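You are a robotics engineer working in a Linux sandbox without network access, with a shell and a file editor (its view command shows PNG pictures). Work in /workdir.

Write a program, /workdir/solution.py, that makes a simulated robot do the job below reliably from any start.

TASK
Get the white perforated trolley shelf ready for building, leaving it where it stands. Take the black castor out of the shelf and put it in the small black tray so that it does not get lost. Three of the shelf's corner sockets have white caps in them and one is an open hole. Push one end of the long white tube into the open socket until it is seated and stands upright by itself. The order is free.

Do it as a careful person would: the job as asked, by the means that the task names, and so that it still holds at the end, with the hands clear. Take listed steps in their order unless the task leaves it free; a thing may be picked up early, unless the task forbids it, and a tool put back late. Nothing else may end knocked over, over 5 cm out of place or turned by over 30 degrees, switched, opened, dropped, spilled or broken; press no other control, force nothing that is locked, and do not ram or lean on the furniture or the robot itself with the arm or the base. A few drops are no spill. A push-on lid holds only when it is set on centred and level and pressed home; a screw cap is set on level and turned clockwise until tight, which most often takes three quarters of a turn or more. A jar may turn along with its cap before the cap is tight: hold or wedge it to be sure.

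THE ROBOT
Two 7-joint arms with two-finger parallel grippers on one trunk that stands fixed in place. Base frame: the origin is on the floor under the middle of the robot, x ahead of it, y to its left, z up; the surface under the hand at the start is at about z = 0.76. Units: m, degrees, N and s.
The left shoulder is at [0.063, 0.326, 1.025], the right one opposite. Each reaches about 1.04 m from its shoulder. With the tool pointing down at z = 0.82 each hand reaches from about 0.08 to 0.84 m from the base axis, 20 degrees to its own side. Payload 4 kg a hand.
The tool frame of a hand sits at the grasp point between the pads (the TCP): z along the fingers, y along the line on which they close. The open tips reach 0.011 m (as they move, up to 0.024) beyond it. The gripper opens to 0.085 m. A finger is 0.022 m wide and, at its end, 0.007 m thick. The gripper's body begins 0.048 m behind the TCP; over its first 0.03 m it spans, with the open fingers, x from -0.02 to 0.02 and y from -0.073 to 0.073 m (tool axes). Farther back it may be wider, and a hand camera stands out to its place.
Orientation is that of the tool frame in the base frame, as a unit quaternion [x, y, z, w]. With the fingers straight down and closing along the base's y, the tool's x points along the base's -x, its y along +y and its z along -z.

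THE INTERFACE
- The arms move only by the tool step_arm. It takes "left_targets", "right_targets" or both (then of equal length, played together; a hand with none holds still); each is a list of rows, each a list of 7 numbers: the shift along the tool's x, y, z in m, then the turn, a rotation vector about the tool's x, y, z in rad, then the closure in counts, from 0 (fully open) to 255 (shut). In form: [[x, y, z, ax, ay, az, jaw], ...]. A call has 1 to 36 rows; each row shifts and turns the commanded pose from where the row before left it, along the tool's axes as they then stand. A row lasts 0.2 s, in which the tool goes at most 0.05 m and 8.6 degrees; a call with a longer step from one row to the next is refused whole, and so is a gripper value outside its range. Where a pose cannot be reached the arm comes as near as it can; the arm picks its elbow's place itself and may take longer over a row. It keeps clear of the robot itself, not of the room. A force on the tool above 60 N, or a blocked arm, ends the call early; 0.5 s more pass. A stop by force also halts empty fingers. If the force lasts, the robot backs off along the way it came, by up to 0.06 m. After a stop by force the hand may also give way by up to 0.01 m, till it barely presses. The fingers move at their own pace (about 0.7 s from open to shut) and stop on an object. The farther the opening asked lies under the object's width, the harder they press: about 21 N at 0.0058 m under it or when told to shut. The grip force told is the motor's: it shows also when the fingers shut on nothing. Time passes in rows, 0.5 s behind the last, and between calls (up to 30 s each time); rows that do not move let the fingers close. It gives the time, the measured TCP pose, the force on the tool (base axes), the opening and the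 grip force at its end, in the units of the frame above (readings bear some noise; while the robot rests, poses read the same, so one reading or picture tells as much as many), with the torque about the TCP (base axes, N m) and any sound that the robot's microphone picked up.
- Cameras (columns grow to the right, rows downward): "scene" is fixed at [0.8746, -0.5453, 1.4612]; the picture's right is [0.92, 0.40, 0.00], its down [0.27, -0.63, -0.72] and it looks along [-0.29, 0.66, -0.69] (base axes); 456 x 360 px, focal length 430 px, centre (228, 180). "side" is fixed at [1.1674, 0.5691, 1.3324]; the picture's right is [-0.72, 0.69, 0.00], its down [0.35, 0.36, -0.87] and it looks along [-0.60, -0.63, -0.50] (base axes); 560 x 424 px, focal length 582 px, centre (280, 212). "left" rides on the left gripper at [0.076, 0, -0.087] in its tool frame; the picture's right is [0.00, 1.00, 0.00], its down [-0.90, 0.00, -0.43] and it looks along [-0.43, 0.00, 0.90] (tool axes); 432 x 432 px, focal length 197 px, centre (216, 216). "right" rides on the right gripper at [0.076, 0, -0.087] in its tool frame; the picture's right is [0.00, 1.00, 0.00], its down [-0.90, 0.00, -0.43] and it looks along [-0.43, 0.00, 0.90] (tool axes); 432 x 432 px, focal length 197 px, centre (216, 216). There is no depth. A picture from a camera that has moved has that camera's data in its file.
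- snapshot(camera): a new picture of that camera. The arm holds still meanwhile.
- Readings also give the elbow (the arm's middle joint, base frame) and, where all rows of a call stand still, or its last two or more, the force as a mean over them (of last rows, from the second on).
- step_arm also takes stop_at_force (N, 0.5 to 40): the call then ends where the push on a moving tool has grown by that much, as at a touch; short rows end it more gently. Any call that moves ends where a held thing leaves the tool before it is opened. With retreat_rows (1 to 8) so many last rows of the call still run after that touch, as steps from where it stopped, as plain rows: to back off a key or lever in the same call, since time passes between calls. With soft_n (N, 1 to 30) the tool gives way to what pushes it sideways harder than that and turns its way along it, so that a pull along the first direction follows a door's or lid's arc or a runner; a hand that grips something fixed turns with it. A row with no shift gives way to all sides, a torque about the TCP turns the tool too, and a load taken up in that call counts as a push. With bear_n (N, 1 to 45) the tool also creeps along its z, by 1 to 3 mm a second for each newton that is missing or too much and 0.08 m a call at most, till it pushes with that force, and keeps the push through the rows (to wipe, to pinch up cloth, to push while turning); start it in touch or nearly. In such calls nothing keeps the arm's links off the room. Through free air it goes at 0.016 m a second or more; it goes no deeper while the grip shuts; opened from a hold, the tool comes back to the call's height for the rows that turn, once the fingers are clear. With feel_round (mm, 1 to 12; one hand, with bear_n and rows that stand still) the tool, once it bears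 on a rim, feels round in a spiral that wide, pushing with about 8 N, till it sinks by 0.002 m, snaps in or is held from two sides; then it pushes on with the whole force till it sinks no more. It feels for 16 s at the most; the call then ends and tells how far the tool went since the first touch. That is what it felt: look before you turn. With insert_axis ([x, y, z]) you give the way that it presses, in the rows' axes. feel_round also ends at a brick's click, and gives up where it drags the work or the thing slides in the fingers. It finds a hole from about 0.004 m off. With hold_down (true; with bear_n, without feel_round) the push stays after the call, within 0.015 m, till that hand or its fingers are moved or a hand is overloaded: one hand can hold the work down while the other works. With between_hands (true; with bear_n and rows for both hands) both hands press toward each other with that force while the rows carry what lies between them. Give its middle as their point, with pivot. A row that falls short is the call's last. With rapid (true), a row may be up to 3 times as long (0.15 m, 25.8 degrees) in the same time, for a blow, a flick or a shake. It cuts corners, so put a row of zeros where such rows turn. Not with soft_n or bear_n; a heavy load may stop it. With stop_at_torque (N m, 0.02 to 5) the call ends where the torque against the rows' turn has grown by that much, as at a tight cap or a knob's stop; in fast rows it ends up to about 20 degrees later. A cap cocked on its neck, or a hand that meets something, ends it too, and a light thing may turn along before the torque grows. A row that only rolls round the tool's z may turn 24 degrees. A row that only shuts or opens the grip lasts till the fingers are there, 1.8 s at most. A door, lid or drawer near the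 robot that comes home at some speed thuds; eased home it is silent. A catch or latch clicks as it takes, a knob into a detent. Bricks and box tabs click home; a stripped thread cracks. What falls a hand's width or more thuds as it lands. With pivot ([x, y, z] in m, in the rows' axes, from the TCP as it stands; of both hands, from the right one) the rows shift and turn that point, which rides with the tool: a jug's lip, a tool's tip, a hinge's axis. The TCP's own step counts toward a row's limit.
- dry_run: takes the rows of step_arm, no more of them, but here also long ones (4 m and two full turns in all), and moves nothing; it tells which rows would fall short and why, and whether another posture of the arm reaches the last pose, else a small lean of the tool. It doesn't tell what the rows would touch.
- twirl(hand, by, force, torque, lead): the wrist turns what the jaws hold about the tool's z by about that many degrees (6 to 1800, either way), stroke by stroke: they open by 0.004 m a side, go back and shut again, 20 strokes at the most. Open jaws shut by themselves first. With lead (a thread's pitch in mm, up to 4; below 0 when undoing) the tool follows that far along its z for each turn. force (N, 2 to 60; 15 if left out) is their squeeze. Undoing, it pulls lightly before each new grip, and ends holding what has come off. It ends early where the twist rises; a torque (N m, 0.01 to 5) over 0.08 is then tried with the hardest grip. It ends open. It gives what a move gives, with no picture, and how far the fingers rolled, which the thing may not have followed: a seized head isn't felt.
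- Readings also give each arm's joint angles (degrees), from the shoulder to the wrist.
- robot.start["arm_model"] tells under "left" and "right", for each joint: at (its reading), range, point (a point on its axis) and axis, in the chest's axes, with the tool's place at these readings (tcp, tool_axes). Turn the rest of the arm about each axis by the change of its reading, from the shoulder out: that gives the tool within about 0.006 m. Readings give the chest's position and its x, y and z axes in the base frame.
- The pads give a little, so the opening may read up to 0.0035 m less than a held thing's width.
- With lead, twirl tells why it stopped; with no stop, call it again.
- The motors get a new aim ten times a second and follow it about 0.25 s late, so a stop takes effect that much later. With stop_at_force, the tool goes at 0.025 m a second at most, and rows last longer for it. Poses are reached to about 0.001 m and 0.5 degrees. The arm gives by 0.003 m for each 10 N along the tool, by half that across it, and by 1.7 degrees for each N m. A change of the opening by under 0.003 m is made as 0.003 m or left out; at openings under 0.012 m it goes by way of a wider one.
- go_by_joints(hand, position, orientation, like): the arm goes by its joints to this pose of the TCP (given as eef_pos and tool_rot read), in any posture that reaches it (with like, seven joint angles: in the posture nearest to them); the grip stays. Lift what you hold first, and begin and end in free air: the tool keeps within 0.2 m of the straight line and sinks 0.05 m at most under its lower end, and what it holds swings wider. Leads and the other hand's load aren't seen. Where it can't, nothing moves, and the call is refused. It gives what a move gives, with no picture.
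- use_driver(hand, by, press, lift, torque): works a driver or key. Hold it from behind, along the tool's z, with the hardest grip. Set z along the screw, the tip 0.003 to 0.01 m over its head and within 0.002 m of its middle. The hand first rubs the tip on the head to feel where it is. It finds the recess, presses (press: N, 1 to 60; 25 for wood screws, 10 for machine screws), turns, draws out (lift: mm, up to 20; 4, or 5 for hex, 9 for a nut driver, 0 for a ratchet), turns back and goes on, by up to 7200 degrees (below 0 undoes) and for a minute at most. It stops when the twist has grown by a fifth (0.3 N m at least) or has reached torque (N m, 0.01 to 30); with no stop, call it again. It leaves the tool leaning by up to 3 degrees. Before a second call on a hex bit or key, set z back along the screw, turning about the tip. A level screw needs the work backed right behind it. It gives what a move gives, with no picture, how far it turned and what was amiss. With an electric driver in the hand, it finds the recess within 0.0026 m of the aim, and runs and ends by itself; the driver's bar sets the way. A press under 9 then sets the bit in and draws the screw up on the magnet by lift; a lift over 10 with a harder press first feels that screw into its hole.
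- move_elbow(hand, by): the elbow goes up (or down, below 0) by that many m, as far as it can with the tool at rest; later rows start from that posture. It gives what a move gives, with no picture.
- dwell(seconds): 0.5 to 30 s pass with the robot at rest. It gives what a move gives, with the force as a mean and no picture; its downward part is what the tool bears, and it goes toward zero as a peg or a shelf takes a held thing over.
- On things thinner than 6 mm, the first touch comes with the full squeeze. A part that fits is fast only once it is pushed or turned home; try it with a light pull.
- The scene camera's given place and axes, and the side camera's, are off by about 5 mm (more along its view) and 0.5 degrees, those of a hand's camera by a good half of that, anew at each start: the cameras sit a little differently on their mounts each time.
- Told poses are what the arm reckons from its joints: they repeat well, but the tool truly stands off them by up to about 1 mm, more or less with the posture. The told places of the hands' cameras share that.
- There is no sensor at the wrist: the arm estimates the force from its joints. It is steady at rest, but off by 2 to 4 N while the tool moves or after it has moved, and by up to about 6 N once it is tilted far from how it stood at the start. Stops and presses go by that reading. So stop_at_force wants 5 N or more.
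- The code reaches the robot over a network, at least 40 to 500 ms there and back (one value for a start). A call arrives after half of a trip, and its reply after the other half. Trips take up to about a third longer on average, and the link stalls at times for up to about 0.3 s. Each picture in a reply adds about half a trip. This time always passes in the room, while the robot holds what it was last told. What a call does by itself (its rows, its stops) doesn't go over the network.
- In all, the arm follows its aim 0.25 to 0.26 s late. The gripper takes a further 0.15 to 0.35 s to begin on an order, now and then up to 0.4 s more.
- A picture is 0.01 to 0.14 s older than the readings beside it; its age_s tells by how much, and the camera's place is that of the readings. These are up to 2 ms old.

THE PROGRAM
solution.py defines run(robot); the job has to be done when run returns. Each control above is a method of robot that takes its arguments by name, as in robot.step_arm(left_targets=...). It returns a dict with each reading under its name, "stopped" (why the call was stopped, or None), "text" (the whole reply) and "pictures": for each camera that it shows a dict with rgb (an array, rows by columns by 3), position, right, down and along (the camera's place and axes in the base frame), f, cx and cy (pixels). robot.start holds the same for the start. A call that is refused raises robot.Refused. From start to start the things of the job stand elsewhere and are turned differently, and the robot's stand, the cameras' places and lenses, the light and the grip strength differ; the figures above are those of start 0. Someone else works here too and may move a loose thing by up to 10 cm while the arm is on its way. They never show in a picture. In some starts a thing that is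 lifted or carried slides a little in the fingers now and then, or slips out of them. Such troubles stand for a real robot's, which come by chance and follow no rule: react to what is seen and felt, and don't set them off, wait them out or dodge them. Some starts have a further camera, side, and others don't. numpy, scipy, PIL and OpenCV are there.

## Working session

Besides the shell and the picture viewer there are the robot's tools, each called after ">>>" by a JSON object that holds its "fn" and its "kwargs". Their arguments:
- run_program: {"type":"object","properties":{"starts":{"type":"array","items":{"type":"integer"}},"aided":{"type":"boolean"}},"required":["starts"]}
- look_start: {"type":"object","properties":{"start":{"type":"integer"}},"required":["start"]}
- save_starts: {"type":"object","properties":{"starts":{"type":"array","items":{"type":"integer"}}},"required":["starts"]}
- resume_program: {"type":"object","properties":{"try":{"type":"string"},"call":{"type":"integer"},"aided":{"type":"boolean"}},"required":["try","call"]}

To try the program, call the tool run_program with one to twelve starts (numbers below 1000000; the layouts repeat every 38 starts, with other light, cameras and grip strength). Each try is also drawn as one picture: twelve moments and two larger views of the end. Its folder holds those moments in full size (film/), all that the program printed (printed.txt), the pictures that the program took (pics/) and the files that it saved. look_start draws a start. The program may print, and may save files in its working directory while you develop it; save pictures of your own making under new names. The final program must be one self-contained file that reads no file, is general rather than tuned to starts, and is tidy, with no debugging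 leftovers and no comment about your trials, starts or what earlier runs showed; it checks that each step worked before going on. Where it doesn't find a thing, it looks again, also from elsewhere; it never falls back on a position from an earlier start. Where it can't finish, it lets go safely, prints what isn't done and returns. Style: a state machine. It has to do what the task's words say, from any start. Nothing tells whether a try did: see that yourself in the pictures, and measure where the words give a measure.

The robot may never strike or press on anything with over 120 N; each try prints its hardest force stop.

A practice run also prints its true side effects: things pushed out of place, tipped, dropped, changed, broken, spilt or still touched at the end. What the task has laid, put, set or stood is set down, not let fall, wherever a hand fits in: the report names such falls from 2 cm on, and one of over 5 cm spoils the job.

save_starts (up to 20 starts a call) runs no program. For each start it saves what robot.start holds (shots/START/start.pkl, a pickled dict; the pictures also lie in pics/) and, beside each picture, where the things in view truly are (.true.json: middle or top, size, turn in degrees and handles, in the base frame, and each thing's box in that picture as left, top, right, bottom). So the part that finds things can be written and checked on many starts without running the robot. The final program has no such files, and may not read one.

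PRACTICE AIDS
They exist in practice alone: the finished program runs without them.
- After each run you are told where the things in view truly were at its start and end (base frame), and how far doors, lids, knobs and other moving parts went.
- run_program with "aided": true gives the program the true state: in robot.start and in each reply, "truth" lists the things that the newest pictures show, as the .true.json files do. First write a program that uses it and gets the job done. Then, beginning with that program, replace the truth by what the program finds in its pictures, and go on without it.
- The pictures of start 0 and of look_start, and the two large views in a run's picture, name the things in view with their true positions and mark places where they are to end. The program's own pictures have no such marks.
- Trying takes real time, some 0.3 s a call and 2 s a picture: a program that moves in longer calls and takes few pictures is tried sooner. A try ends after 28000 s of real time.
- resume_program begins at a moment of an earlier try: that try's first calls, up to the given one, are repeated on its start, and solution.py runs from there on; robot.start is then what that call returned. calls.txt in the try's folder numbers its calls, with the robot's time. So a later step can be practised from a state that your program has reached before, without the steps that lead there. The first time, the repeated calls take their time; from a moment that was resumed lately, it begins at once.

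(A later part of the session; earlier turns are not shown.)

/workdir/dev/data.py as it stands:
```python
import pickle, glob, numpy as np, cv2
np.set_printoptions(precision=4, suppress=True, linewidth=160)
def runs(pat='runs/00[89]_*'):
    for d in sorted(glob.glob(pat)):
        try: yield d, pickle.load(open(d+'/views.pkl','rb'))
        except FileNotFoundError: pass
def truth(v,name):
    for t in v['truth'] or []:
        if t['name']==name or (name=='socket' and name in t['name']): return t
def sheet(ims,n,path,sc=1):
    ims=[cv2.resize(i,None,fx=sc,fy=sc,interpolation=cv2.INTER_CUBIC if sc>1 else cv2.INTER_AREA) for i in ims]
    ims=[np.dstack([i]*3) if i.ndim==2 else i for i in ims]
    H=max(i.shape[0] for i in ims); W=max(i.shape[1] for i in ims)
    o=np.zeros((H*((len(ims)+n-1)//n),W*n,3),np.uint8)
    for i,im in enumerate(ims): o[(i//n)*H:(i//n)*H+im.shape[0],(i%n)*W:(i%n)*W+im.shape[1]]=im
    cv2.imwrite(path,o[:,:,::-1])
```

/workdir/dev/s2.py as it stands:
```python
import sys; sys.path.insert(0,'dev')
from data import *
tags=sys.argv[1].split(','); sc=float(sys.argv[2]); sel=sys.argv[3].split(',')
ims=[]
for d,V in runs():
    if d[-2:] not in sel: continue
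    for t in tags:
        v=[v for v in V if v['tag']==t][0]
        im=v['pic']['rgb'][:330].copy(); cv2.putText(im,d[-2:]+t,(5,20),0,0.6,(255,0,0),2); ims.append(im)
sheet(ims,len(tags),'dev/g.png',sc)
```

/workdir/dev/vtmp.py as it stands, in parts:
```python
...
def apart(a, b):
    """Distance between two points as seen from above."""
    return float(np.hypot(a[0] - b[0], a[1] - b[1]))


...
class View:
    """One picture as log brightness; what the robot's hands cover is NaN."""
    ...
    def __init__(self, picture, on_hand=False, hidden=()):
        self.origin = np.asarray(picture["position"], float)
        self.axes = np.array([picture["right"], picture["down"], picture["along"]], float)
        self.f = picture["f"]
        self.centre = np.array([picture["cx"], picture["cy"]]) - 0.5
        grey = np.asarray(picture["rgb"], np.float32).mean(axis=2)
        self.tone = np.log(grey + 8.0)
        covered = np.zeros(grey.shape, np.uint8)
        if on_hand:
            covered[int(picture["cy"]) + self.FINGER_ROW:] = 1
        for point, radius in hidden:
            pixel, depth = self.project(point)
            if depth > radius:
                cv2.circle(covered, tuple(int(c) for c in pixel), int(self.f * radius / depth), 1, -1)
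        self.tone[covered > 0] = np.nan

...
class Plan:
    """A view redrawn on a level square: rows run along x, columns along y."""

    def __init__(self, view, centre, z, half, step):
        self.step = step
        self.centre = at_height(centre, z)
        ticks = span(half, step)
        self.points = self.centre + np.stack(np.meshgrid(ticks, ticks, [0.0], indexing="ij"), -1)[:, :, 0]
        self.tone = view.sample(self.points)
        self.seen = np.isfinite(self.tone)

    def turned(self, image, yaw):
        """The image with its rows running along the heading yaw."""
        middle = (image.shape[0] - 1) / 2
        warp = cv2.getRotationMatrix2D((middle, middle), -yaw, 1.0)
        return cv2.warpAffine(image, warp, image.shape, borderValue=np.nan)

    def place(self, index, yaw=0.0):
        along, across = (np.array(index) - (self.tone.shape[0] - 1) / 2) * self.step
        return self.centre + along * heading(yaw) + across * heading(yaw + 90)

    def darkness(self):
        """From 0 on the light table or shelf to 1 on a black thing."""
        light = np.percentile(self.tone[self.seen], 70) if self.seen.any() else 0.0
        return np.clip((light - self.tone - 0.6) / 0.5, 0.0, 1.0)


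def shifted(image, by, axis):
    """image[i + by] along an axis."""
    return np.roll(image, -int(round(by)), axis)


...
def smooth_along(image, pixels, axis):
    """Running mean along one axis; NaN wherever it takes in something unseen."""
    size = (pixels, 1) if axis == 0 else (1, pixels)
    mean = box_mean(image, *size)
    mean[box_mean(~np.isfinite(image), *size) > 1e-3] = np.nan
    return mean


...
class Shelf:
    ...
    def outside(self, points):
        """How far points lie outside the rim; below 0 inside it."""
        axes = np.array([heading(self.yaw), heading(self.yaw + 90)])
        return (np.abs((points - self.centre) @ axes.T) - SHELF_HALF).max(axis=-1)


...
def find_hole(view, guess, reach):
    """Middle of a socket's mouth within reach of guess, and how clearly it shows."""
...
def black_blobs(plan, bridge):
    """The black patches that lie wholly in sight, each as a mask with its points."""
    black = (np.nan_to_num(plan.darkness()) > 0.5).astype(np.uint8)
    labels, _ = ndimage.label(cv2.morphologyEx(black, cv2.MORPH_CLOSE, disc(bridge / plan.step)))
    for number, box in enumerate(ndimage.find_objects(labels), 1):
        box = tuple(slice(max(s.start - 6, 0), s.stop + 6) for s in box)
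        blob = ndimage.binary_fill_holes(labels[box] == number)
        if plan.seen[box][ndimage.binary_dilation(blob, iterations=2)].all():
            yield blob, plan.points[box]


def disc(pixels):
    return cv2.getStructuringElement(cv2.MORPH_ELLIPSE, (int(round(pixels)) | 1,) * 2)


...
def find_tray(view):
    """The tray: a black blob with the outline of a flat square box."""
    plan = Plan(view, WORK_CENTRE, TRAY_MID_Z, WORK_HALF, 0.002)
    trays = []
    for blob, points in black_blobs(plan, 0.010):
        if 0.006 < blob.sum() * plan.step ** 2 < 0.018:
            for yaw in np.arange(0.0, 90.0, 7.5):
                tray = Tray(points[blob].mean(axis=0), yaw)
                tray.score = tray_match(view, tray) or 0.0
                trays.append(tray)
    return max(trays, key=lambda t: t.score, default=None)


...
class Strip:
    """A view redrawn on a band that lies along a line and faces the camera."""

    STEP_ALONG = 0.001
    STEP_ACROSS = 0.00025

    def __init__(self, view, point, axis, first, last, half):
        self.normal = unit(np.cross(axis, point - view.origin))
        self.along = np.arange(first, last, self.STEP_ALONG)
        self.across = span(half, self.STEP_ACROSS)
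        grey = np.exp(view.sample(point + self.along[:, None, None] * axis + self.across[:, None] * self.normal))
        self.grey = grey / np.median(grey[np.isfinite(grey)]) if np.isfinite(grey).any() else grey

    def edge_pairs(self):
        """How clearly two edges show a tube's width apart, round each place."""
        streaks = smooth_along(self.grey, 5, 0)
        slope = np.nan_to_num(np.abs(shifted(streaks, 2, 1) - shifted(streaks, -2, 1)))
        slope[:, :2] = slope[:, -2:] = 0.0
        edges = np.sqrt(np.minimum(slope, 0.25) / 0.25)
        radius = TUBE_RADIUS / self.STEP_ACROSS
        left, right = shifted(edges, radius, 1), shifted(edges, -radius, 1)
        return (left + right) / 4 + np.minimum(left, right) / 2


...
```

```bash
cd /workdir; cat > dev/t6.py <<'E'
import sys,time; sys.path.insert(0,'dev')
from data import *; from vision import *
View.FINGER_ROW=60
ims=[]
for d,V in runs():
    out=''
    for tag in('tray_pre','tray_after'):
        v=[v for v in V if v['tag']==tag][-1]; t=truth(v,'make-up tray')
        w=View(v['pic'],True)
        p=Plan(w,np.array(t['centre']),TABLE_Z+0.012,0.05,0.001)
        g=cv2.GaussianBlur(np.nan_to_num(p.tone,nan=3),(0,0),1.0)
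        r=np.linalg.norm(p.points-p.centre,axis=-1)
        lap=np.abs(g-cv2.GaussianBlur(g,(0,0),3))
        bh=cv2.morphologyEx(g,cv2.MORPH_BLACKHAT,disc(15))
        m=r<0.024
        out+=' | %s lap %.3f %.3f bh %.3f %.3f grey %.0f'%(tag,lap[m].mean(),np.percentile(lap[m],85),bh[m].mean(),np.percentile(bh[m],85),np.exp(np.median(g[m]))-8)
        im=np.clip((g-np.median(g[m]))*150+128,0,255).astype(np.uint8); cv2.circle(im,(50,50),24,255,1); ims.append(im)
    print(d[-2:],out)
sheet(ims,8,'dev/g.png',2)
View.FINGER_ROW=14
for d,V in runs():
    v=[v for v in V if v['tag']=='stage' and v['cam']=='right'][0]; so=truth(v,'socket'); w=View(v['pic'],True)
    p=np.array(so['top']); print(d[-2:],'cap %.2f floor %.2f table %.2f'%(find_hole(w,p+[0.158,0,0],0.02)[1],find_hole(w,p+[0.07,-0.05,0],0.02)[1],find_hole(w,p+[0.02,0.05,0],0.02)[1]),end='; ')
    v=[v for v in V if v['tag']=='stage' and v['cam']=='left'][0]; w=View(v['pic'],True)
    print('L floor %.2f'%find_hole(w,p+[0.04,-0.04,0],0.02)[1])
E
python dev/t6.py
```

```text
24  | tray_pre lap 0.008 0.014 bh 0.002 0.005 grey 69 | tray_after lap 0.098 0.207 bh 0.152 0.446 grey 34
36  | tray_pre lap 0.012 0.023 bh 0.013 0.033 grey 45 | tray_after lap 0.060 0.112 bh 0.110 0.261 grey 32
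39  | tray_pre lap 0.006 0.010 bh 0.002 0.006 grey 84 | tray_after lap 0.106 0.220 bh 0.171 0.445 grey 38
43  | tray_pre lap 0.009 0.017 bh 0.010 0.033 grey 71 | tray_after lap 0.088 0.169 bh 0.126 0.361 grey 45
45  | tray_pre lap 0.017 0.039 bh 0.022 0.067 grey 57 | tray_after lap 0.073 0.146 bh 0.132 0.377 grey 46
46  | tray_pre lap 0.016 0.042 bh 0.022 0.073 grey 68 | tray_after lap 0.093 0.192 bh 0.173 0.501 grey 50
51  | tray_pre lap 0.013 0.034 bh 0.018 0.063 grey 107 | tray_after lap 0.126 0.262 bh 0.184 0.534 grey 53
53  | tray_pre lap 0.008 0.015 bh 0.008 0.020 grey 44 | tray_after lap 0.063 0.122 bh 0.147 0.337 grey 36
54  | tray_pre lap 0.014 0.025 bh 0.019 0.047 grey 33 | tray_after lap 0.082 0.164 bh 0.176 0.447 grey 27
56  | tray_pre lap 0.014 0.028 bh 0.004 0.009 grey 88 | tray_after lap 0.091 0.182 bh 0.135 0.331 grey 47
58  | tray_pre lap 0.018 0.035 bh 0.026 0.068 grey 70 | tray_after lap 0.089 0.185 bh 0.186 0.463 grey 44
69  | tray_pre lap 0.008 0.017 bh 0.009 0.026 grey 69 | tray_after lap 0.107 0.223 bh 0.169 0.471 grey 43
24 cap 0.38 floor 0.27 table 0.09; L floor 0.29
36 cap 0.31 floor 0.21 table 0.15; L floor 0.21
39 cap 0.36 floor 0.32 table 0.14; L floor 0.32
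43 cap 0.22 floor 0.14 table 0.12; L floor 0.00
45 cap 0.32 floor 0.20 table 0.06; L floor 0.36
46 cap 0.37 floor 0.29 table 0.10; L floor 0.28
51 cap 0.45 floor 0.32 table 0.15; L floor 0.29
53 cap 0.44 floor 0.29 table 0.11; L floor 0.34
54 cap 0.37 floor 0.23 table 0.23; L floor 0.28
56 cap 0.33 floor 0.27 table 0.11; L floor 0.22
58 cap 0.40 floor 0.31 table 0.12; L floor 0.21
69 cap 0.43 floor 0.37 table 0.16; L floor 0.00
```

View /workdir/dev/g.png

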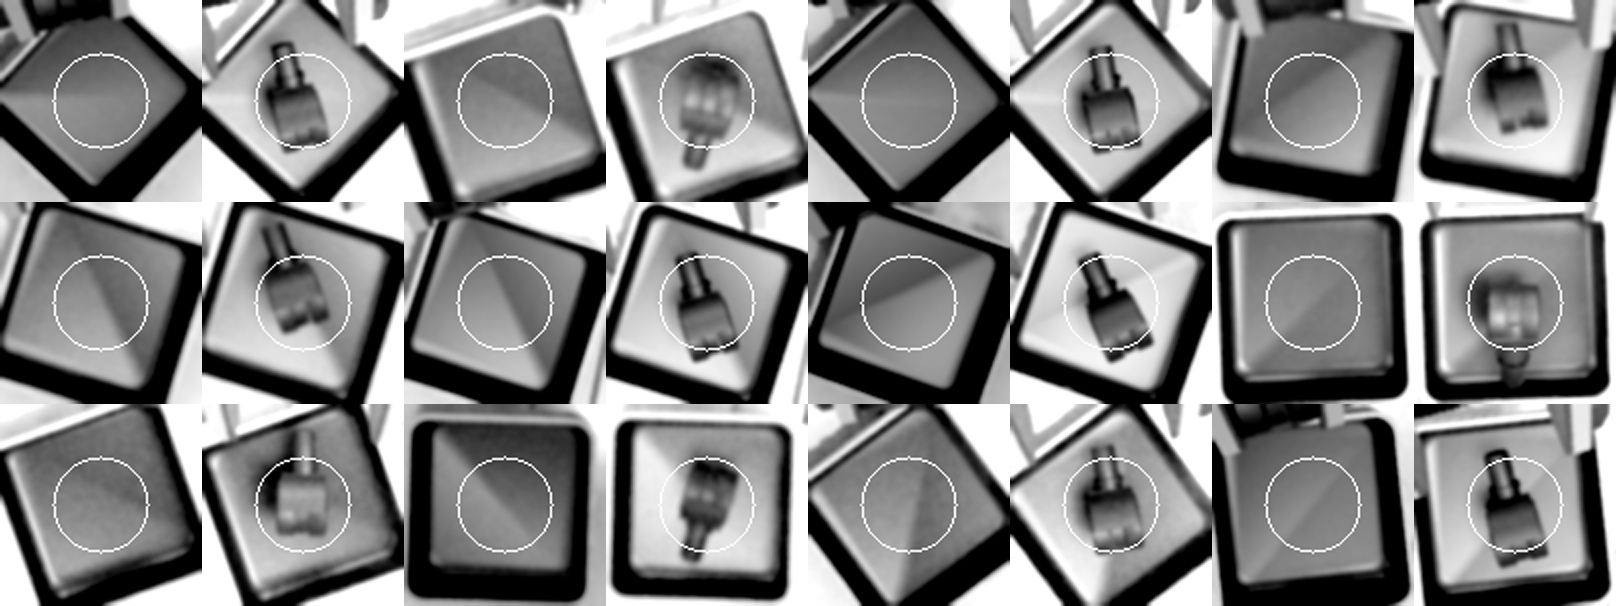

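```bash
cd /workdir; cat > dev/vision.py <<'E'
"""Put the castor in the small tray and stand the tube in the shelf's open socket.

Things are found with the hand cameras and looked at again from close by before
each grip and each placing. The tube is steered over the socket by two cameras
at right angles: that of the hand that holds it and that of the other hand.
Units are m, degrees and N; places are in the base frame.
"""
import collections
import enum
import itertools
from dataclasses import dataclass

import cv2
import numpy as np
from scipy import ndimage
from scipy.spatial.transform import Rotation

# ----------------------------------------------------------------------------
# Sizes of the things
# ----------------------------------------------------------------------------
TABLE_Z = 0.76
WORK_CENTRE = np.array([0.72, 0.0, 0.0])  # the part of the table that is searched
WORK_HALF = 0.52

RIM_Z = TABLE_Z + 0.034                   # top of the shelf's walls and sockets
SHELF_HALF = np.array([0.148, 0.0875])    # middle of the rim, along and across
SOCKET_HALF = np.array([0.140, 0.079])
SOCKET_RADIUS = 0.007
SOCKET_DEPTH = 0.016
TUBE_RADIUS = 0.006
TUBE_LENGTH = 0.245
TRAY_HALF = 0.046
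TRAY_MID_Z = TABLE_Z + 0.012
WHEEL_Z = TABLE_Z + 0.019                 # the castor's axle when it lies
STEM_Z = TABLE_Z + 0.011

UP = np.array([0.0, 0.0, 1.0])
CORNERS = np.array([(-1, -1), (-1, 1), (1, -1), (1, 1)])


def unit(v):
    return v / np.linalg.norm(v)


def heading(degrees):
    a = np.radians(degrees)
    return np.array([np.cos(a), np.sin(a), 0.0])


def azimuth(v):
    return float(np.degrees(np.arctan2(v[1], v[0])))


def wrap(degrees):
    return (degrees + 180.0) % 360.0 - 180.0


def angle(a, b):
    return float(np.degrees(np.arctan2(np.linalg.norm(np.cross(a, b)), a @ b)))


def at_height(point, z):
    return np.array([point[0], point[1], z])


def apart(a, b):
    """Distance between two points as seen from above."""
    return float(np.hypot(a[0] - b[0], a[1] - b[1]))


def span(half, step):
    n = int(round(half / step))
    return np.arange(-n, n + 1) * step


# ----------------------------------------------------------------------------
# Pictures
# ----------------------------------------------------------------------------
class View:
    """A hand camera's picture as log brightness; what the hands cover is NaN."""

    def __init__(self, picture, fingertip, hidden=()):
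        self.origin = np.asarray(picture["position"], float)
        self.axes = np.array([picture["right"], picture["down"], picture["along"]], float)
        self.f = picture["f"]
        self.centre = np.array([picture["cx"], picture["cy"]]) - 0.5
        grey = np.asarray(picture["rgb"], np.float32).mean(axis=2)
        self.tone = np.log(grey + 8.0)
        covered = np.zeros(grey.shape, np.uint8)
        covered[int(self.project(fingertip)[0][1]):] = 1
        for point, radius in hidden:
            pixel, depth = self.project(point)
            if depth > radius:
                cv2.circle(covered, tuple(int(c) for c in pixel), int(self.f * radius / depth), 1, -1)
        self.tone[covered > 0] = np.nan

    def project(self, points):
        local = (np.asarray(points) - self.origin) @ self.axes.T
        depth = np.maximum(local[..., 2:], 1e-3)
        return self.centre + self.f * local[..., :2] / depth, local[..., 2]

    def sample(self, points):
        pixels, _ = self.project(points)
        values = ndimage.map_coordinates(self.tone, [pixels[..., 1].ravel(), pixels[..., 0].ravel()],
                                         order=1, cval=np.nan)
        return values.reshape(pixels.shape[:-1])

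    def slide_to(self, points, z):
        """The points at height z that lie on the same lines of sight."""
        rays = points - self.origin
        return self.origin + rays * (z - self.origin[2]) / rays[..., 2:]


class Plan:
    """A view redrawn on a level square: rows run along x, columns along y."""

    def __init__(self, view, centre, z, half, step):
        self.step = step
        self.centre = at_height(centre, z)
        ticks = span(half, step)
        self.points = self.centre + np.stack(np.meshgrid(ticks, ticks, [0.0], indexing="ij"), -1)[:, :, 0]
        self.tone = view.sample(self.points)
        self.seen = np.isfinite(self.tone)

    def turned(self, image, yaw):
        """The image with its rows running along the heading yaw."""
        middle = (image.shape[0] - 1) / 2
        warp = cv2.getRotationMatrix2D((middle, middle), -yaw, 1.0)
        return cv2.warpAffine(image, warp, image.shape, borderValue=np.nan)

    def place(self, index, yaw=0.0):
        along, across = (np.array(index) - (self.tone.shape[0] - 1) / 2) * self.step
        return self.centre + along * heading(yaw) + across * heading(yaw + 90)

    def within(self, radius):
        return np.linalg.norm(self.points - self.centre, axis=-1) <= radius

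    def black(self):
        """Where it is far darker than the light table or shelf."""
        light = np.percentile(self.tone[self.seen], 80) if self.seen.any() else 0.0
        return np.nan_to_num(self.tone, nan=light) < light - 0.85

    def dark_spots(self, size):
        """How much darker than their surroundings the spots up to this size are."""
        tone = cv2.GaussianBlur(np.nan_to_num(self.tone), (0, 0), 1.0)
        return cv2.morphologyEx(tone, cv2.MORPH_BLACKHAT, disc(size / self.step)) * self.seen


def disc(pixels):
    return cv2.getStructuringElement(cv2.MORPH_ELLIPSE, (int(round(pixels)) | 1,) * 2)


def closed(mask, pixels):
    return cv2.morphologyEx(mask.astype(np.uint8), cv2.MORPH_CLOSE, disc(pixels)) > 0


def shifted(image, by, axis):
    """image[i + by] along an axis."""
    return np.roll(image, -int(round(by)), axis)


def box_mean(image, rows, columns):
    size = (int(round(columns)) | 1, int(round(rows)) | 1)
    return cv2.blur(np.nan_to_num(image).astype(np.float32), size, borderType=cv2.BORDER_CONSTANT)


def smooth_along(image, pixels, axis):
    """Running mean along one axis; NaN wherever it takes in something unseen."""
    size = (pixels, 1) if axis == 0 else (1, pixels)
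    mean = box_mean(image, *size)
    mean[box_mean(~np.isfinite(image), *size) > 1e-3] = np.nan
    return mean


def peak(score):
    return np.unravel_index(np.argmax(score), score.shape)


def best(candidates, least=-np.inf):
    """The candidate with the highest score, if that is high enough."""
    return max((c for c in candidates if c.score >= least), key=lambda c: c.score, default=None)


# ----------------------------------------------------------------------------
# The shelf and its open socket
# ----------------------------------------------------------------------------
@dataclass
class Shelf:
    centre: np.ndarray
    yaw: float
    score: float
    socket: np.ndarray = None

    def corners(self):
        return [self.centre + a * heading(self.yaw) + b * heading(self.yaw + 90) for a, b in SOCKET_HALF * CORNERS]

    def outside(self, points):
        """How far points lie outside the rim; below 0 inside it."""
        axes = np.array([heading(self.yaw), heading(self.yaw + 90)])
        return (np.abs((points - self.centre) @ axes.T) - SHELF_HALF).max(axis=-1)


def shelf_score(plan, holes, yaw):
    """For each place, how clearly a light rim runs round it, with a hole in one corner."""
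    long, short = SHELF_HALF / plan.step
    image = plan.turned(plan.tone, yaw)
    sides = []
    for axis, offset, size in ((1, short, (1.8 * long, 1)), (0, long, (1, 1.8 * short))):
        streaks = smooth_along(image, 15, 1 - axis)
        line = 2 * streaks - shifted(streaks, 2, axis) - shifted(streaks, -2, axis)
        line = ndimage.maximum_filter1d(box_mean(np.tanh(line / 0.2), *size), 3, axis)
        sides += [shifted(line, offset, axis), shifted(line, -offset, axis)]
    holes = np.nan_to_num(plan.turned(holes, yaw))
    hole = np.maximum.reduce([shifted(shifted(holes, a, 0), b, 1) for a, b in SOCKET_HALF * CORNERS / plan.step])
    score = (sum(sides) / 4 + np.minimum.reduce(sides)) / 2 + 0.3 * hole
    return cv2.blur(cv2.dilate(score, disc(5)), (3, 3))


def find_shelf(views):
    """The shelf on which the views agree, with the one socket that is open."""
    plans = [Plan(view, WORK_CENTRE, RIM_Z, WORK_HALF, 0.002) for view in views]
    holes = [cv2.dilate(np.tanh(plan.dark_spots(0.018) / 0.5), disc(5)) for plan in plans]

    def fit(yaw):
        score = np.mean([shelf_score(plan, spots, yaw) for plan, spots in zip(plans, holes)], axis=0)
        index = peak(score)
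        return Shelf(plans[0].place(index, yaw), yaw, float(score[index]))

    rough = best(map(fit, np.arange(0.0, 180.0, 2.0)))
    shelf = best(map(fit, rough.yaw + span(1.5, 0.5)), least=0.7)
    if shelf is None:
        return None

    def darkness(corner):
        patches = [Plan(view, corner, RIM_Z, 0.03, 0.002) for view in views]
        return max(patch.dark_spots(0.018)[patch.within(0.009)].max() for patch in patches)

    corners = shelf.corners()
    dark = [darkness(corner) for corner in corners]
    shelf.socket = corners[int(np.argmax(dark))]
    return shelf if max(dark) > max(0.35, 1.5 * sorted(dark)[-2]) else None


def find_hole(view, guess, reach):
    """The middle of an open socket's mouth within reach of guess."""
    plan = Plan(view, guess, RIM_Z, reach + 0.010, 0.00025)
    slopes = np.gradient(cv2.GaussianBlur(plan.tone, (0, 0), 1.5))
    directions = [heading(degrees) for degrees in range(0, 360, 10)]
    score = np.zeros(plan.tone.shape)
    for outward in directions:
        rise = np.nan_to_num(np.tanh((slopes[0] * outward[0] + slopes[1] * outward[1]) / 0.05))
        offset = outward * (SOCKET_RADIUS - 0.0003) / plan.step
        score += shifted(shifted(rise, offset[0], 0), offset[1], 1) / len(directions)
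    score[~plan.within(reach)] = -1.0
    index = peak(cv2.GaussianBlur(score, (0, 0), 1.0))
    return plan.place(index) if score[index] > 0.55 else None


# ----------------------------------------------------------------------------
# The black things: tray and castor
# ----------------------------------------------------------------------------
@dataclass
class Tray:
    centre: np.ndarray
    yaw: float
    score: float = 0.0


@dataclass
class Castor:
    wheel: np.ndarray
    stem: float     # heading from the wheel to the stem
    width: float    # of the wheel, across that heading


def black_blobs(plan, bridge):
    """The black patches that lie wholly in sight, each as a mask with its points."""
    labels, _ = ndimage.label(closed(plan.black(), bridge / plan.step))
    for number, box in enumerate(ndimage.find_objects(labels), 1):
        box = tuple(slice(max(s.start - 6, 0), s.stop + 6) for s in box)
        blob = ndimage.binary_fill_holes(labels[box] == number)
        if plan.seen[box][ndimage.binary_dilation(blob, iterations=2)].all():
            yield blob, plan.points[box]


def tray_match(view, tray):
    """How well the black that is in sight fills the tray's outline, from 0 to 1."""
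    plan = Plan(view, tray.centre, TRAY_MID_Z, 0.12, 0.002)
    corners = np.array([tray.centre + a * heading(tray.yaw) + b * heading(tray.yaw + 90) + c * UP
                        for a, b in (TRAY_HALF - 0.002) * CORNERS for c in (-0.012, 0.012)])
    pixels = (view.slide_to(corners, TRAY_MID_Z) - plan.points[0, 0])[:, 1::-1] / plan.step
    outline = np.zeros(plan.tone.shape, np.uint8)
    cv2.fillConvexPoly(outline, cv2.convexHull(np.round(pixels).astype(np.int32)), 1)
    near = (cv2.dilate(outline, disc(0.024 / plan.step)) > 0) & plan.seen
    black = ndimage.binary_fill_holes(closed(plan.black() | ~plan.seen, 5)) & near
    outline = (outline > 0) & plan.seen
    return float((black & outline).sum() / max((black | outline).sum(), 1))


def find_tray(views):
    """The tray: a black blob with the outline of a flat square box."""
    trays = []
    for view in views:
        plan = Plan(view, WORK_CENTRE, TRAY_MID_Z, WORK_HALF, 0.002)
        for blob, points in black_blobs(plan, 0.010):
            if 0.006 < blob.sum() * plan.step ** 2 < 0.018:
                for yaw in np.arange(0.0, 90.0, 7.5):
                    tray = Tray(points[blob].mean(axis=0), yaw)
                    tray.score = tray_match(view, tray)
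                    trays.append(tray)
    return best(trays, least=0.75)


def tray_is_filled(view, tray):
    """Whether something breaks up the tray's smooth floor."""
    plan = Plan(view, tray.centre, TRAY_MID_Z, 0.05, 0.001)
    return plan.dark_spots(0.015)[plan.within(0.024)].mean() > 0.06


def find_castor(views, near, radius):
    """The black blob with a thick wheel and a thin stem that lies nearest to a place."""
    castors = []
    for view in views:
        plan = Plan(view, near, WHEEL_Z, radius + 0.05, 0.001)
        for blob, points in black_blobs(plan, 0.004):
            if not 650 < blob.sum() < 2000 or max(blob.shape) > 90:
                continue
            thick = cv2.morphologyEx(blob.astype(np.uint8), cv2.MORPH_OPEN, disc(19)) > 0
            thin, count = ndimage.label(blob & ~ndimage.binary_dilation(thick, iterations=2))
            if thick.sum() < 450 or count == 0:
                continue
            wheel = points[thick].mean(axis=0)
            stem = points[thin == 1 + np.argmax(np.bincount(thin.ravel())[1:])].mean(axis=0)
            stem = azimuth(view.slide_to(stem, STEM_Z) - wheel)
            if apart(wheel, near) < radius:
                castors.append(Castor(wheel, stem, float(np.ptp(points[thick] @ heading(stem + 90)))))
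    return min(castors, key=lambda castor: apart(castor.wheel, near), default=None)


# ----------------------------------------------------------------------------
# The tube
# ----------------------------------------------------------------------------
@dataclass
class Line:
    point: np.ndarray
    axis: np.ndarray
    score: float = 0.0

    def at(self, distance):
        return self.point + distance * self.axis


def find_tube(views, shelf):
    """A lying tube, by its middle: a light bar of known length, alike on both sides."""
    return best((find_bar(view, shelf) for view in views), least=0.4)


def find_bar(view, shelf):
    plan = Plan(view, WORK_CENTRE, TABLE_Z + TUBE_RADIUS, WORK_HALF, 0.002)
    length = TUBE_LENGTH / plan.step
    walls = np.any([np.abs(shelf.outside(view.slide_to(plan.points, z))) < 0.007
                    for z in np.linspace(TABLE_Z, RIM_Z, 3)], axis=0).astype(np.float32)

    def fit(yaw):
        image = smooth_along(plan.turned(plan.tone, yaw), 7, 0)
        middle = smooth_along(image, 3, 1)
        left, right = (np.minimum(shifted(image, 3 * s, 1), shifted(image, 4 * s, 1)) for s in (-1, 1))
        bar = np.clip(np.tanh((middle - np.maximum(left, right)) / 0.08), -0.2, 1.0)
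        beyond = box_mean(np.nan_to_num(np.maximum(bar, 0), nan=0.5), 15, 1)
        beyond = shifted(beyond, length / 2 + 14, 0) + shifted(beyond, -length / 2 - 14, 0)
        unlike = np.abs(box_mean(np.clip(shifted(middle, 12, 1) - shifted(middle, -12, 1), -0.4, 0.4), length, 1))
        score = box_mean(bar * (1 - plan.turned(walls, yaw)), length, 1) - 0.3 * beyond - unlike
        index = peak(score)
        return Line(plan.place(index, yaw), heading(yaw), float(score[index]))

    rough = best(map(fit, np.arange(0.0, 180.0, 1.5)))
    return best(map(fit, azimuth(rough.axis) + span(1.0, 0.5)))


class Strip:
    """A view redrawn on a band that lies along a line and faces the camera."""

    STEP_ALONG = 0.001
    STEP_ACROSS = 0.00025

    def __init__(self, view, line, first, last, half):
        self.normal = sight_normal(view, line)
        self.along = np.arange(first, last, self.STEP_ALONG)
        self.across = span(half, self.STEP_ACROSS)
        grey = np.exp(view.sample(line.at(self.along[:, None, None]) + self.across[:, None] * self.normal))
        self.grey = grey / np.median(grey[np.isfinite(grey)]) if np.isfinite(grey).any() else grey

    def edge_pairs(self):
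        """How clearly two edges show a tube's width apart, round each place."""
        streaks = smooth_along(self.grey, 5, 0)
        slope = np.nan_to_num(np.abs(shifted(streaks, 2, 1) - shifted(streaks, -2, 1)))
        slope[:, :2] = slope[:, -2:] = 0.0
        edges = np.sqrt(np.minimum(slope, 0.25) / 0.25)
        radius = TUBE_RADIUS / self.STEP_ACROSS
        left, right = shifted(edges, radius, 1), shifted(edges, -radius, 1)
        return (left + right) / 4 + np.minimum(left, right) / 2


def sight_normal(view, line):
    """The normal of the plane through a camera and a line."""
    return unit(np.cross(line.axis, line.point - view.origin))


def trace_tube(view, line, stretch, slack):
    """Fit the tube's two edges over a stretch of a line, whose ends may each be off by a slack.

    The line that is returned keeps the given one's distance from the camera.
    """
    first, last = stretch
    for slack, step in ((slack, 0.0005), ((0.0015, 0.0015), 0.000125)):
        strip = Strip(view, line, first, last, max(slack) + TUBE_RADIUS + 0.002)
        share = np.linspace(0, 1, len(strip.along))
        starts, ends = np.meshgrid(span(slack[0], step), span(slack[1], step), indexing="ij")
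        columns = (starts[..., None] * (1 - share) + ends[..., None] * share - strip.across[0]) / strip.STEP_ACROSS
        rows = np.broadcast_to(np.arange(len(share)), columns.shape)
        score = ndimage.map_coordinates(strip.edge_pairs(), [rows, columns], order=1).mean(axis=-1)
        index = peak(score)
        start = line.at(first) + starts[index] * strip.normal
        axis = unit(line.at(last) + ends[index] * strip.normal - start)
        line = Line(start - first * axis, axis, float(score[index]))
    return line if line.score > 0.5 else None


def find_tube_end(view, line, nearest, farthest):
    """How far along a traced line the tube ends."""
    strip = Strip(view, line, nearest - 0.02, farthest + 0.02, 0.012)
    sides = ndimage.uniform_filter1d(strip.edge_pairs()[:, np.abs(strip.across) < 0.0006].max(axis=1), 15)
    core = np.nan_to_num(strip.grey[:, np.abs(strip.across) < 0.0035].mean(axis=1), nan=1.0)
    cut = np.sqrt(np.minimum(np.abs(np.roll(core, 1) - np.roll(core, -1)), 0.25) / 0.25)
    score = np.roll(sides, 10) - np.roll(sides, -10) + 0.7 * (cut - np.roll(ndimage.uniform_filter1d(cut, 15), 11))
    score[(strip.along < nearest) | (strip.along > farthest)] = -1.0
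    index = int(np.argmax(score))
    sight = unit(line.at(strip.along[index]) - view.origin) @ line.axis
    bulge = 0.9 * TUBE_RADIUS * abs(sight) / np.sqrt(1 - sight ** 2)
    return strip.along[index] - bulge if score[index] > 0.4 else None
E
cat > dev/data.py <<'E'
import pickle, glob, numpy as np, cv2, json, os
np.set_printoptions(precision=4, suppress=True, linewidth=160)
def runs(pat='runs/00[89]_*'):
    for d in sorted(glob.glob(pat)):
        try: yield d, pickle.load(open(d+'/views.pkl','rb'))
        except FileNotFoundError: pass
def truth(v,name):
    for t in v['truth'] or []:
        if t['name']==name or (name=='socket' and name in t['name']): return t
def mkview(v):
    from vision import View, Rotation
    s=v['cam']; rd=v['read']; w=rd[s+'_grip_width']
    tip=np.array(rd[s+'_eef_pos'])+Rotation.from_quat(rd[s+'_tool_rot']).as_matrix()@[0.013,0,0.024-0.013*(w/0.085)**2]
    return View(v['pic'],tip)
def sheet(ims,n,path,sc=1):
    ims=[cv2.resize(i,None,fx=sc,fy=sc,interpolation=cv2.INTER_CUBIC if sc>1 else cv2.INTER_AREA) for i in ims]
    ims=[np.dstack([i]*3) if i.ndim==2 else i for i in ims]
    H=max(i.shape[0] for i in ims); W=max(i.shape[1] for i in ims)
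    o=np.zeros((H*((len(ims)+n-1)//n),W*n,3),np.uint8)
    for i,im in enumerate(ims): o[(i//n)*H:(i//n)*H+im.shape[0],(i%n)*W:(i%n)*W+im.shape[1]]=im
    cv2.imwrite(path,o[:,:,::-1])
E
cat > dev/t7.py <<'E'
import sys,time; sys.path.insert(0,'dev')
from data import *; from vision import *
mm=lambda a,b:np.round((a-b)[:2]*1000).astype(int)
for d,V in runs():
    T={}
    for v in V[:3]:
        for n in ('socket','plastic tube','make-up tray','first castor wheel'):
            t=truth(v,n)
            if t: T[n]=np.array(t.get('centre',t.get('top')))
    W=[mkview(v) for v in V[:2]]
    s=find_shelf(W); tr=find_tray(W); ca=find_castor(W,s.centre,0.3); tu=find_tube(W,s)
    print(d[-2:],'sock',mm(s.socket,T['socket']),'tray',tr and (mm(tr.centre,T['make-up tray']),round(tr.score,2)),'cast',mm(ca.wheel,T['first castor wheel']),round(ca.stem),round(ca.width,3),'tube',mm(tu.point,T['plastic tube']),'%.2f'%tu.score,end=' ')
    for tag,st,sl,rg in(('tube_pre',(-0.01,0.06),(0.015,0.015),(0.05,0.13)),('tube_at',(0.03,0.07),(0.01,0.01),(0.06,0.12)),('tube_held',(0.025,0.07),(0.006,0.01),(0.06,0.12))):
        v=[v for v in V if v['tag']==tag][-1]; w=mkview(v)
        g=T['plastic tube']+[0.0325,0,0]
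        if tag=='tube_pre': st=(0.035,0.075)
        l=trace_tube(w,Line(g,heading(0)),st,sl); e=l and find_tube_end(w,l,*rg)
        print(tag[5:],l and ('%.2f %.1f %.1f'%(l.score,(l.point-g)[1]*1000,azimuth(l.axis))),e and round(e*1000),end=' ')
    print()
E
python dev/t7.py; python dev/s2.py tube_pre,tube_at,tube_held,tube_up 0.8 36,43,58
```

```text
24 sock [-2 -2] tray (array([0, 2]), 0.89) cast [0 2] -90 0.035 tube [ 0 -6] 0.88 pre 0.80 1.1 0.2 91 at 0.61 1.3 -0.0 90 held 0.59 0.7 -1.0 90 
36 sock [4 0] tray (array([ 8, -2]), 0.83) cast [ 2 -1] -90 0.033 tube [ 6 10] 0.88 pre 0.54 2.4 -2.9 95 at 0.52 -0.5 0.0 96 held 0.55 -0.2 -1.3 96 
39 sock [ 1 -2] tray (array([ 3, -3]), 0.91) cast [ 0 -1] -91 0.033 tube [ 8 -1] 0.93 pre 0.70 2.8 -2.1 89 at 0.62 0.1 0.7 90 held 0.69 3.8 -0.6 90 
43 sock [2 2] tray (array([0, 3]), 0.87) cast [-3  1] -90 0.038 tube [ 5 -2] 0.92 pre 0.62 -0.1 -1.4 90 at 0.56 -1.1 -0.7 91 held 0.54 0.6 -1.1 90 
45 sock [ 4 -2] tray (array([13, -6]), 0.92) cast [ 7 -5] -91 0.034 tube [20 -3] 0.93 pre 0.72 -2.4 1.4 96 at 0.54 -1.2 1.4 96 held 0.65 2.9 1.3 96 
46 sock [ 3 -2] tray (array([ 4, -5]), 0.9) cast [ 1 -5] -89 0.034 tube [ 9 -3] 0.96 pre 0.69 2.5 -2.9 93 at 0.59 2.9 -2.7 94 held 0.57 -0.5 0.0 94 
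51 sock [2 2] tray (array([0, 1]), 0.91) cast [-2  1] -91 0.028 tube [6 6] 0.89 pre 0.68 1.3 -2.1 90 at 0.61 -0.5 0.0 88 held 0.59 0.3 0.0 88 
53 sock [2 0] tray (array([ 20, -10]), 0.77) cast [-1 -1] -91 0.032 tube [14 -2] 0.89 pre 0.74 0.7 -1.1 91 at 0.63 2.7 -2.9 90 held 0.63 0.6 0.3 90 
54 sock [2 0] tray (array([-1, -2]), 0.88) cast [-2  0] -91 0.027 tube [3 1] 0.89 pre 0.61 2.2 -3.6 91 at 0.55 -0.9 -1.1 91 held 0.55 -0.7 -0.5 91 
56 sock [-6 -2] tray (array([-10,  -2]), 0.89) cast [-5  1] -91 0.029 tube [-4 -2] 0.89 pre 0.54 -0.3 -2.9 88 at None None held None None 
58 sock [ 5 -2] tray (array([ 9, -7]), 0.91) cast [ 2 -6] -89 0.033 tube [10  4] 0.91 pre None None at None None held None None 
69 sock [ 3 -4] tray (array([10, -2]), 0.92) cast [-5  4] -85 0.041 tube [5 0] 0.95 pre 0.69 1.7 -2.3 90 at 0.57 0.4 -0.7 89 held 0.59 0.5 0.0 89 
```

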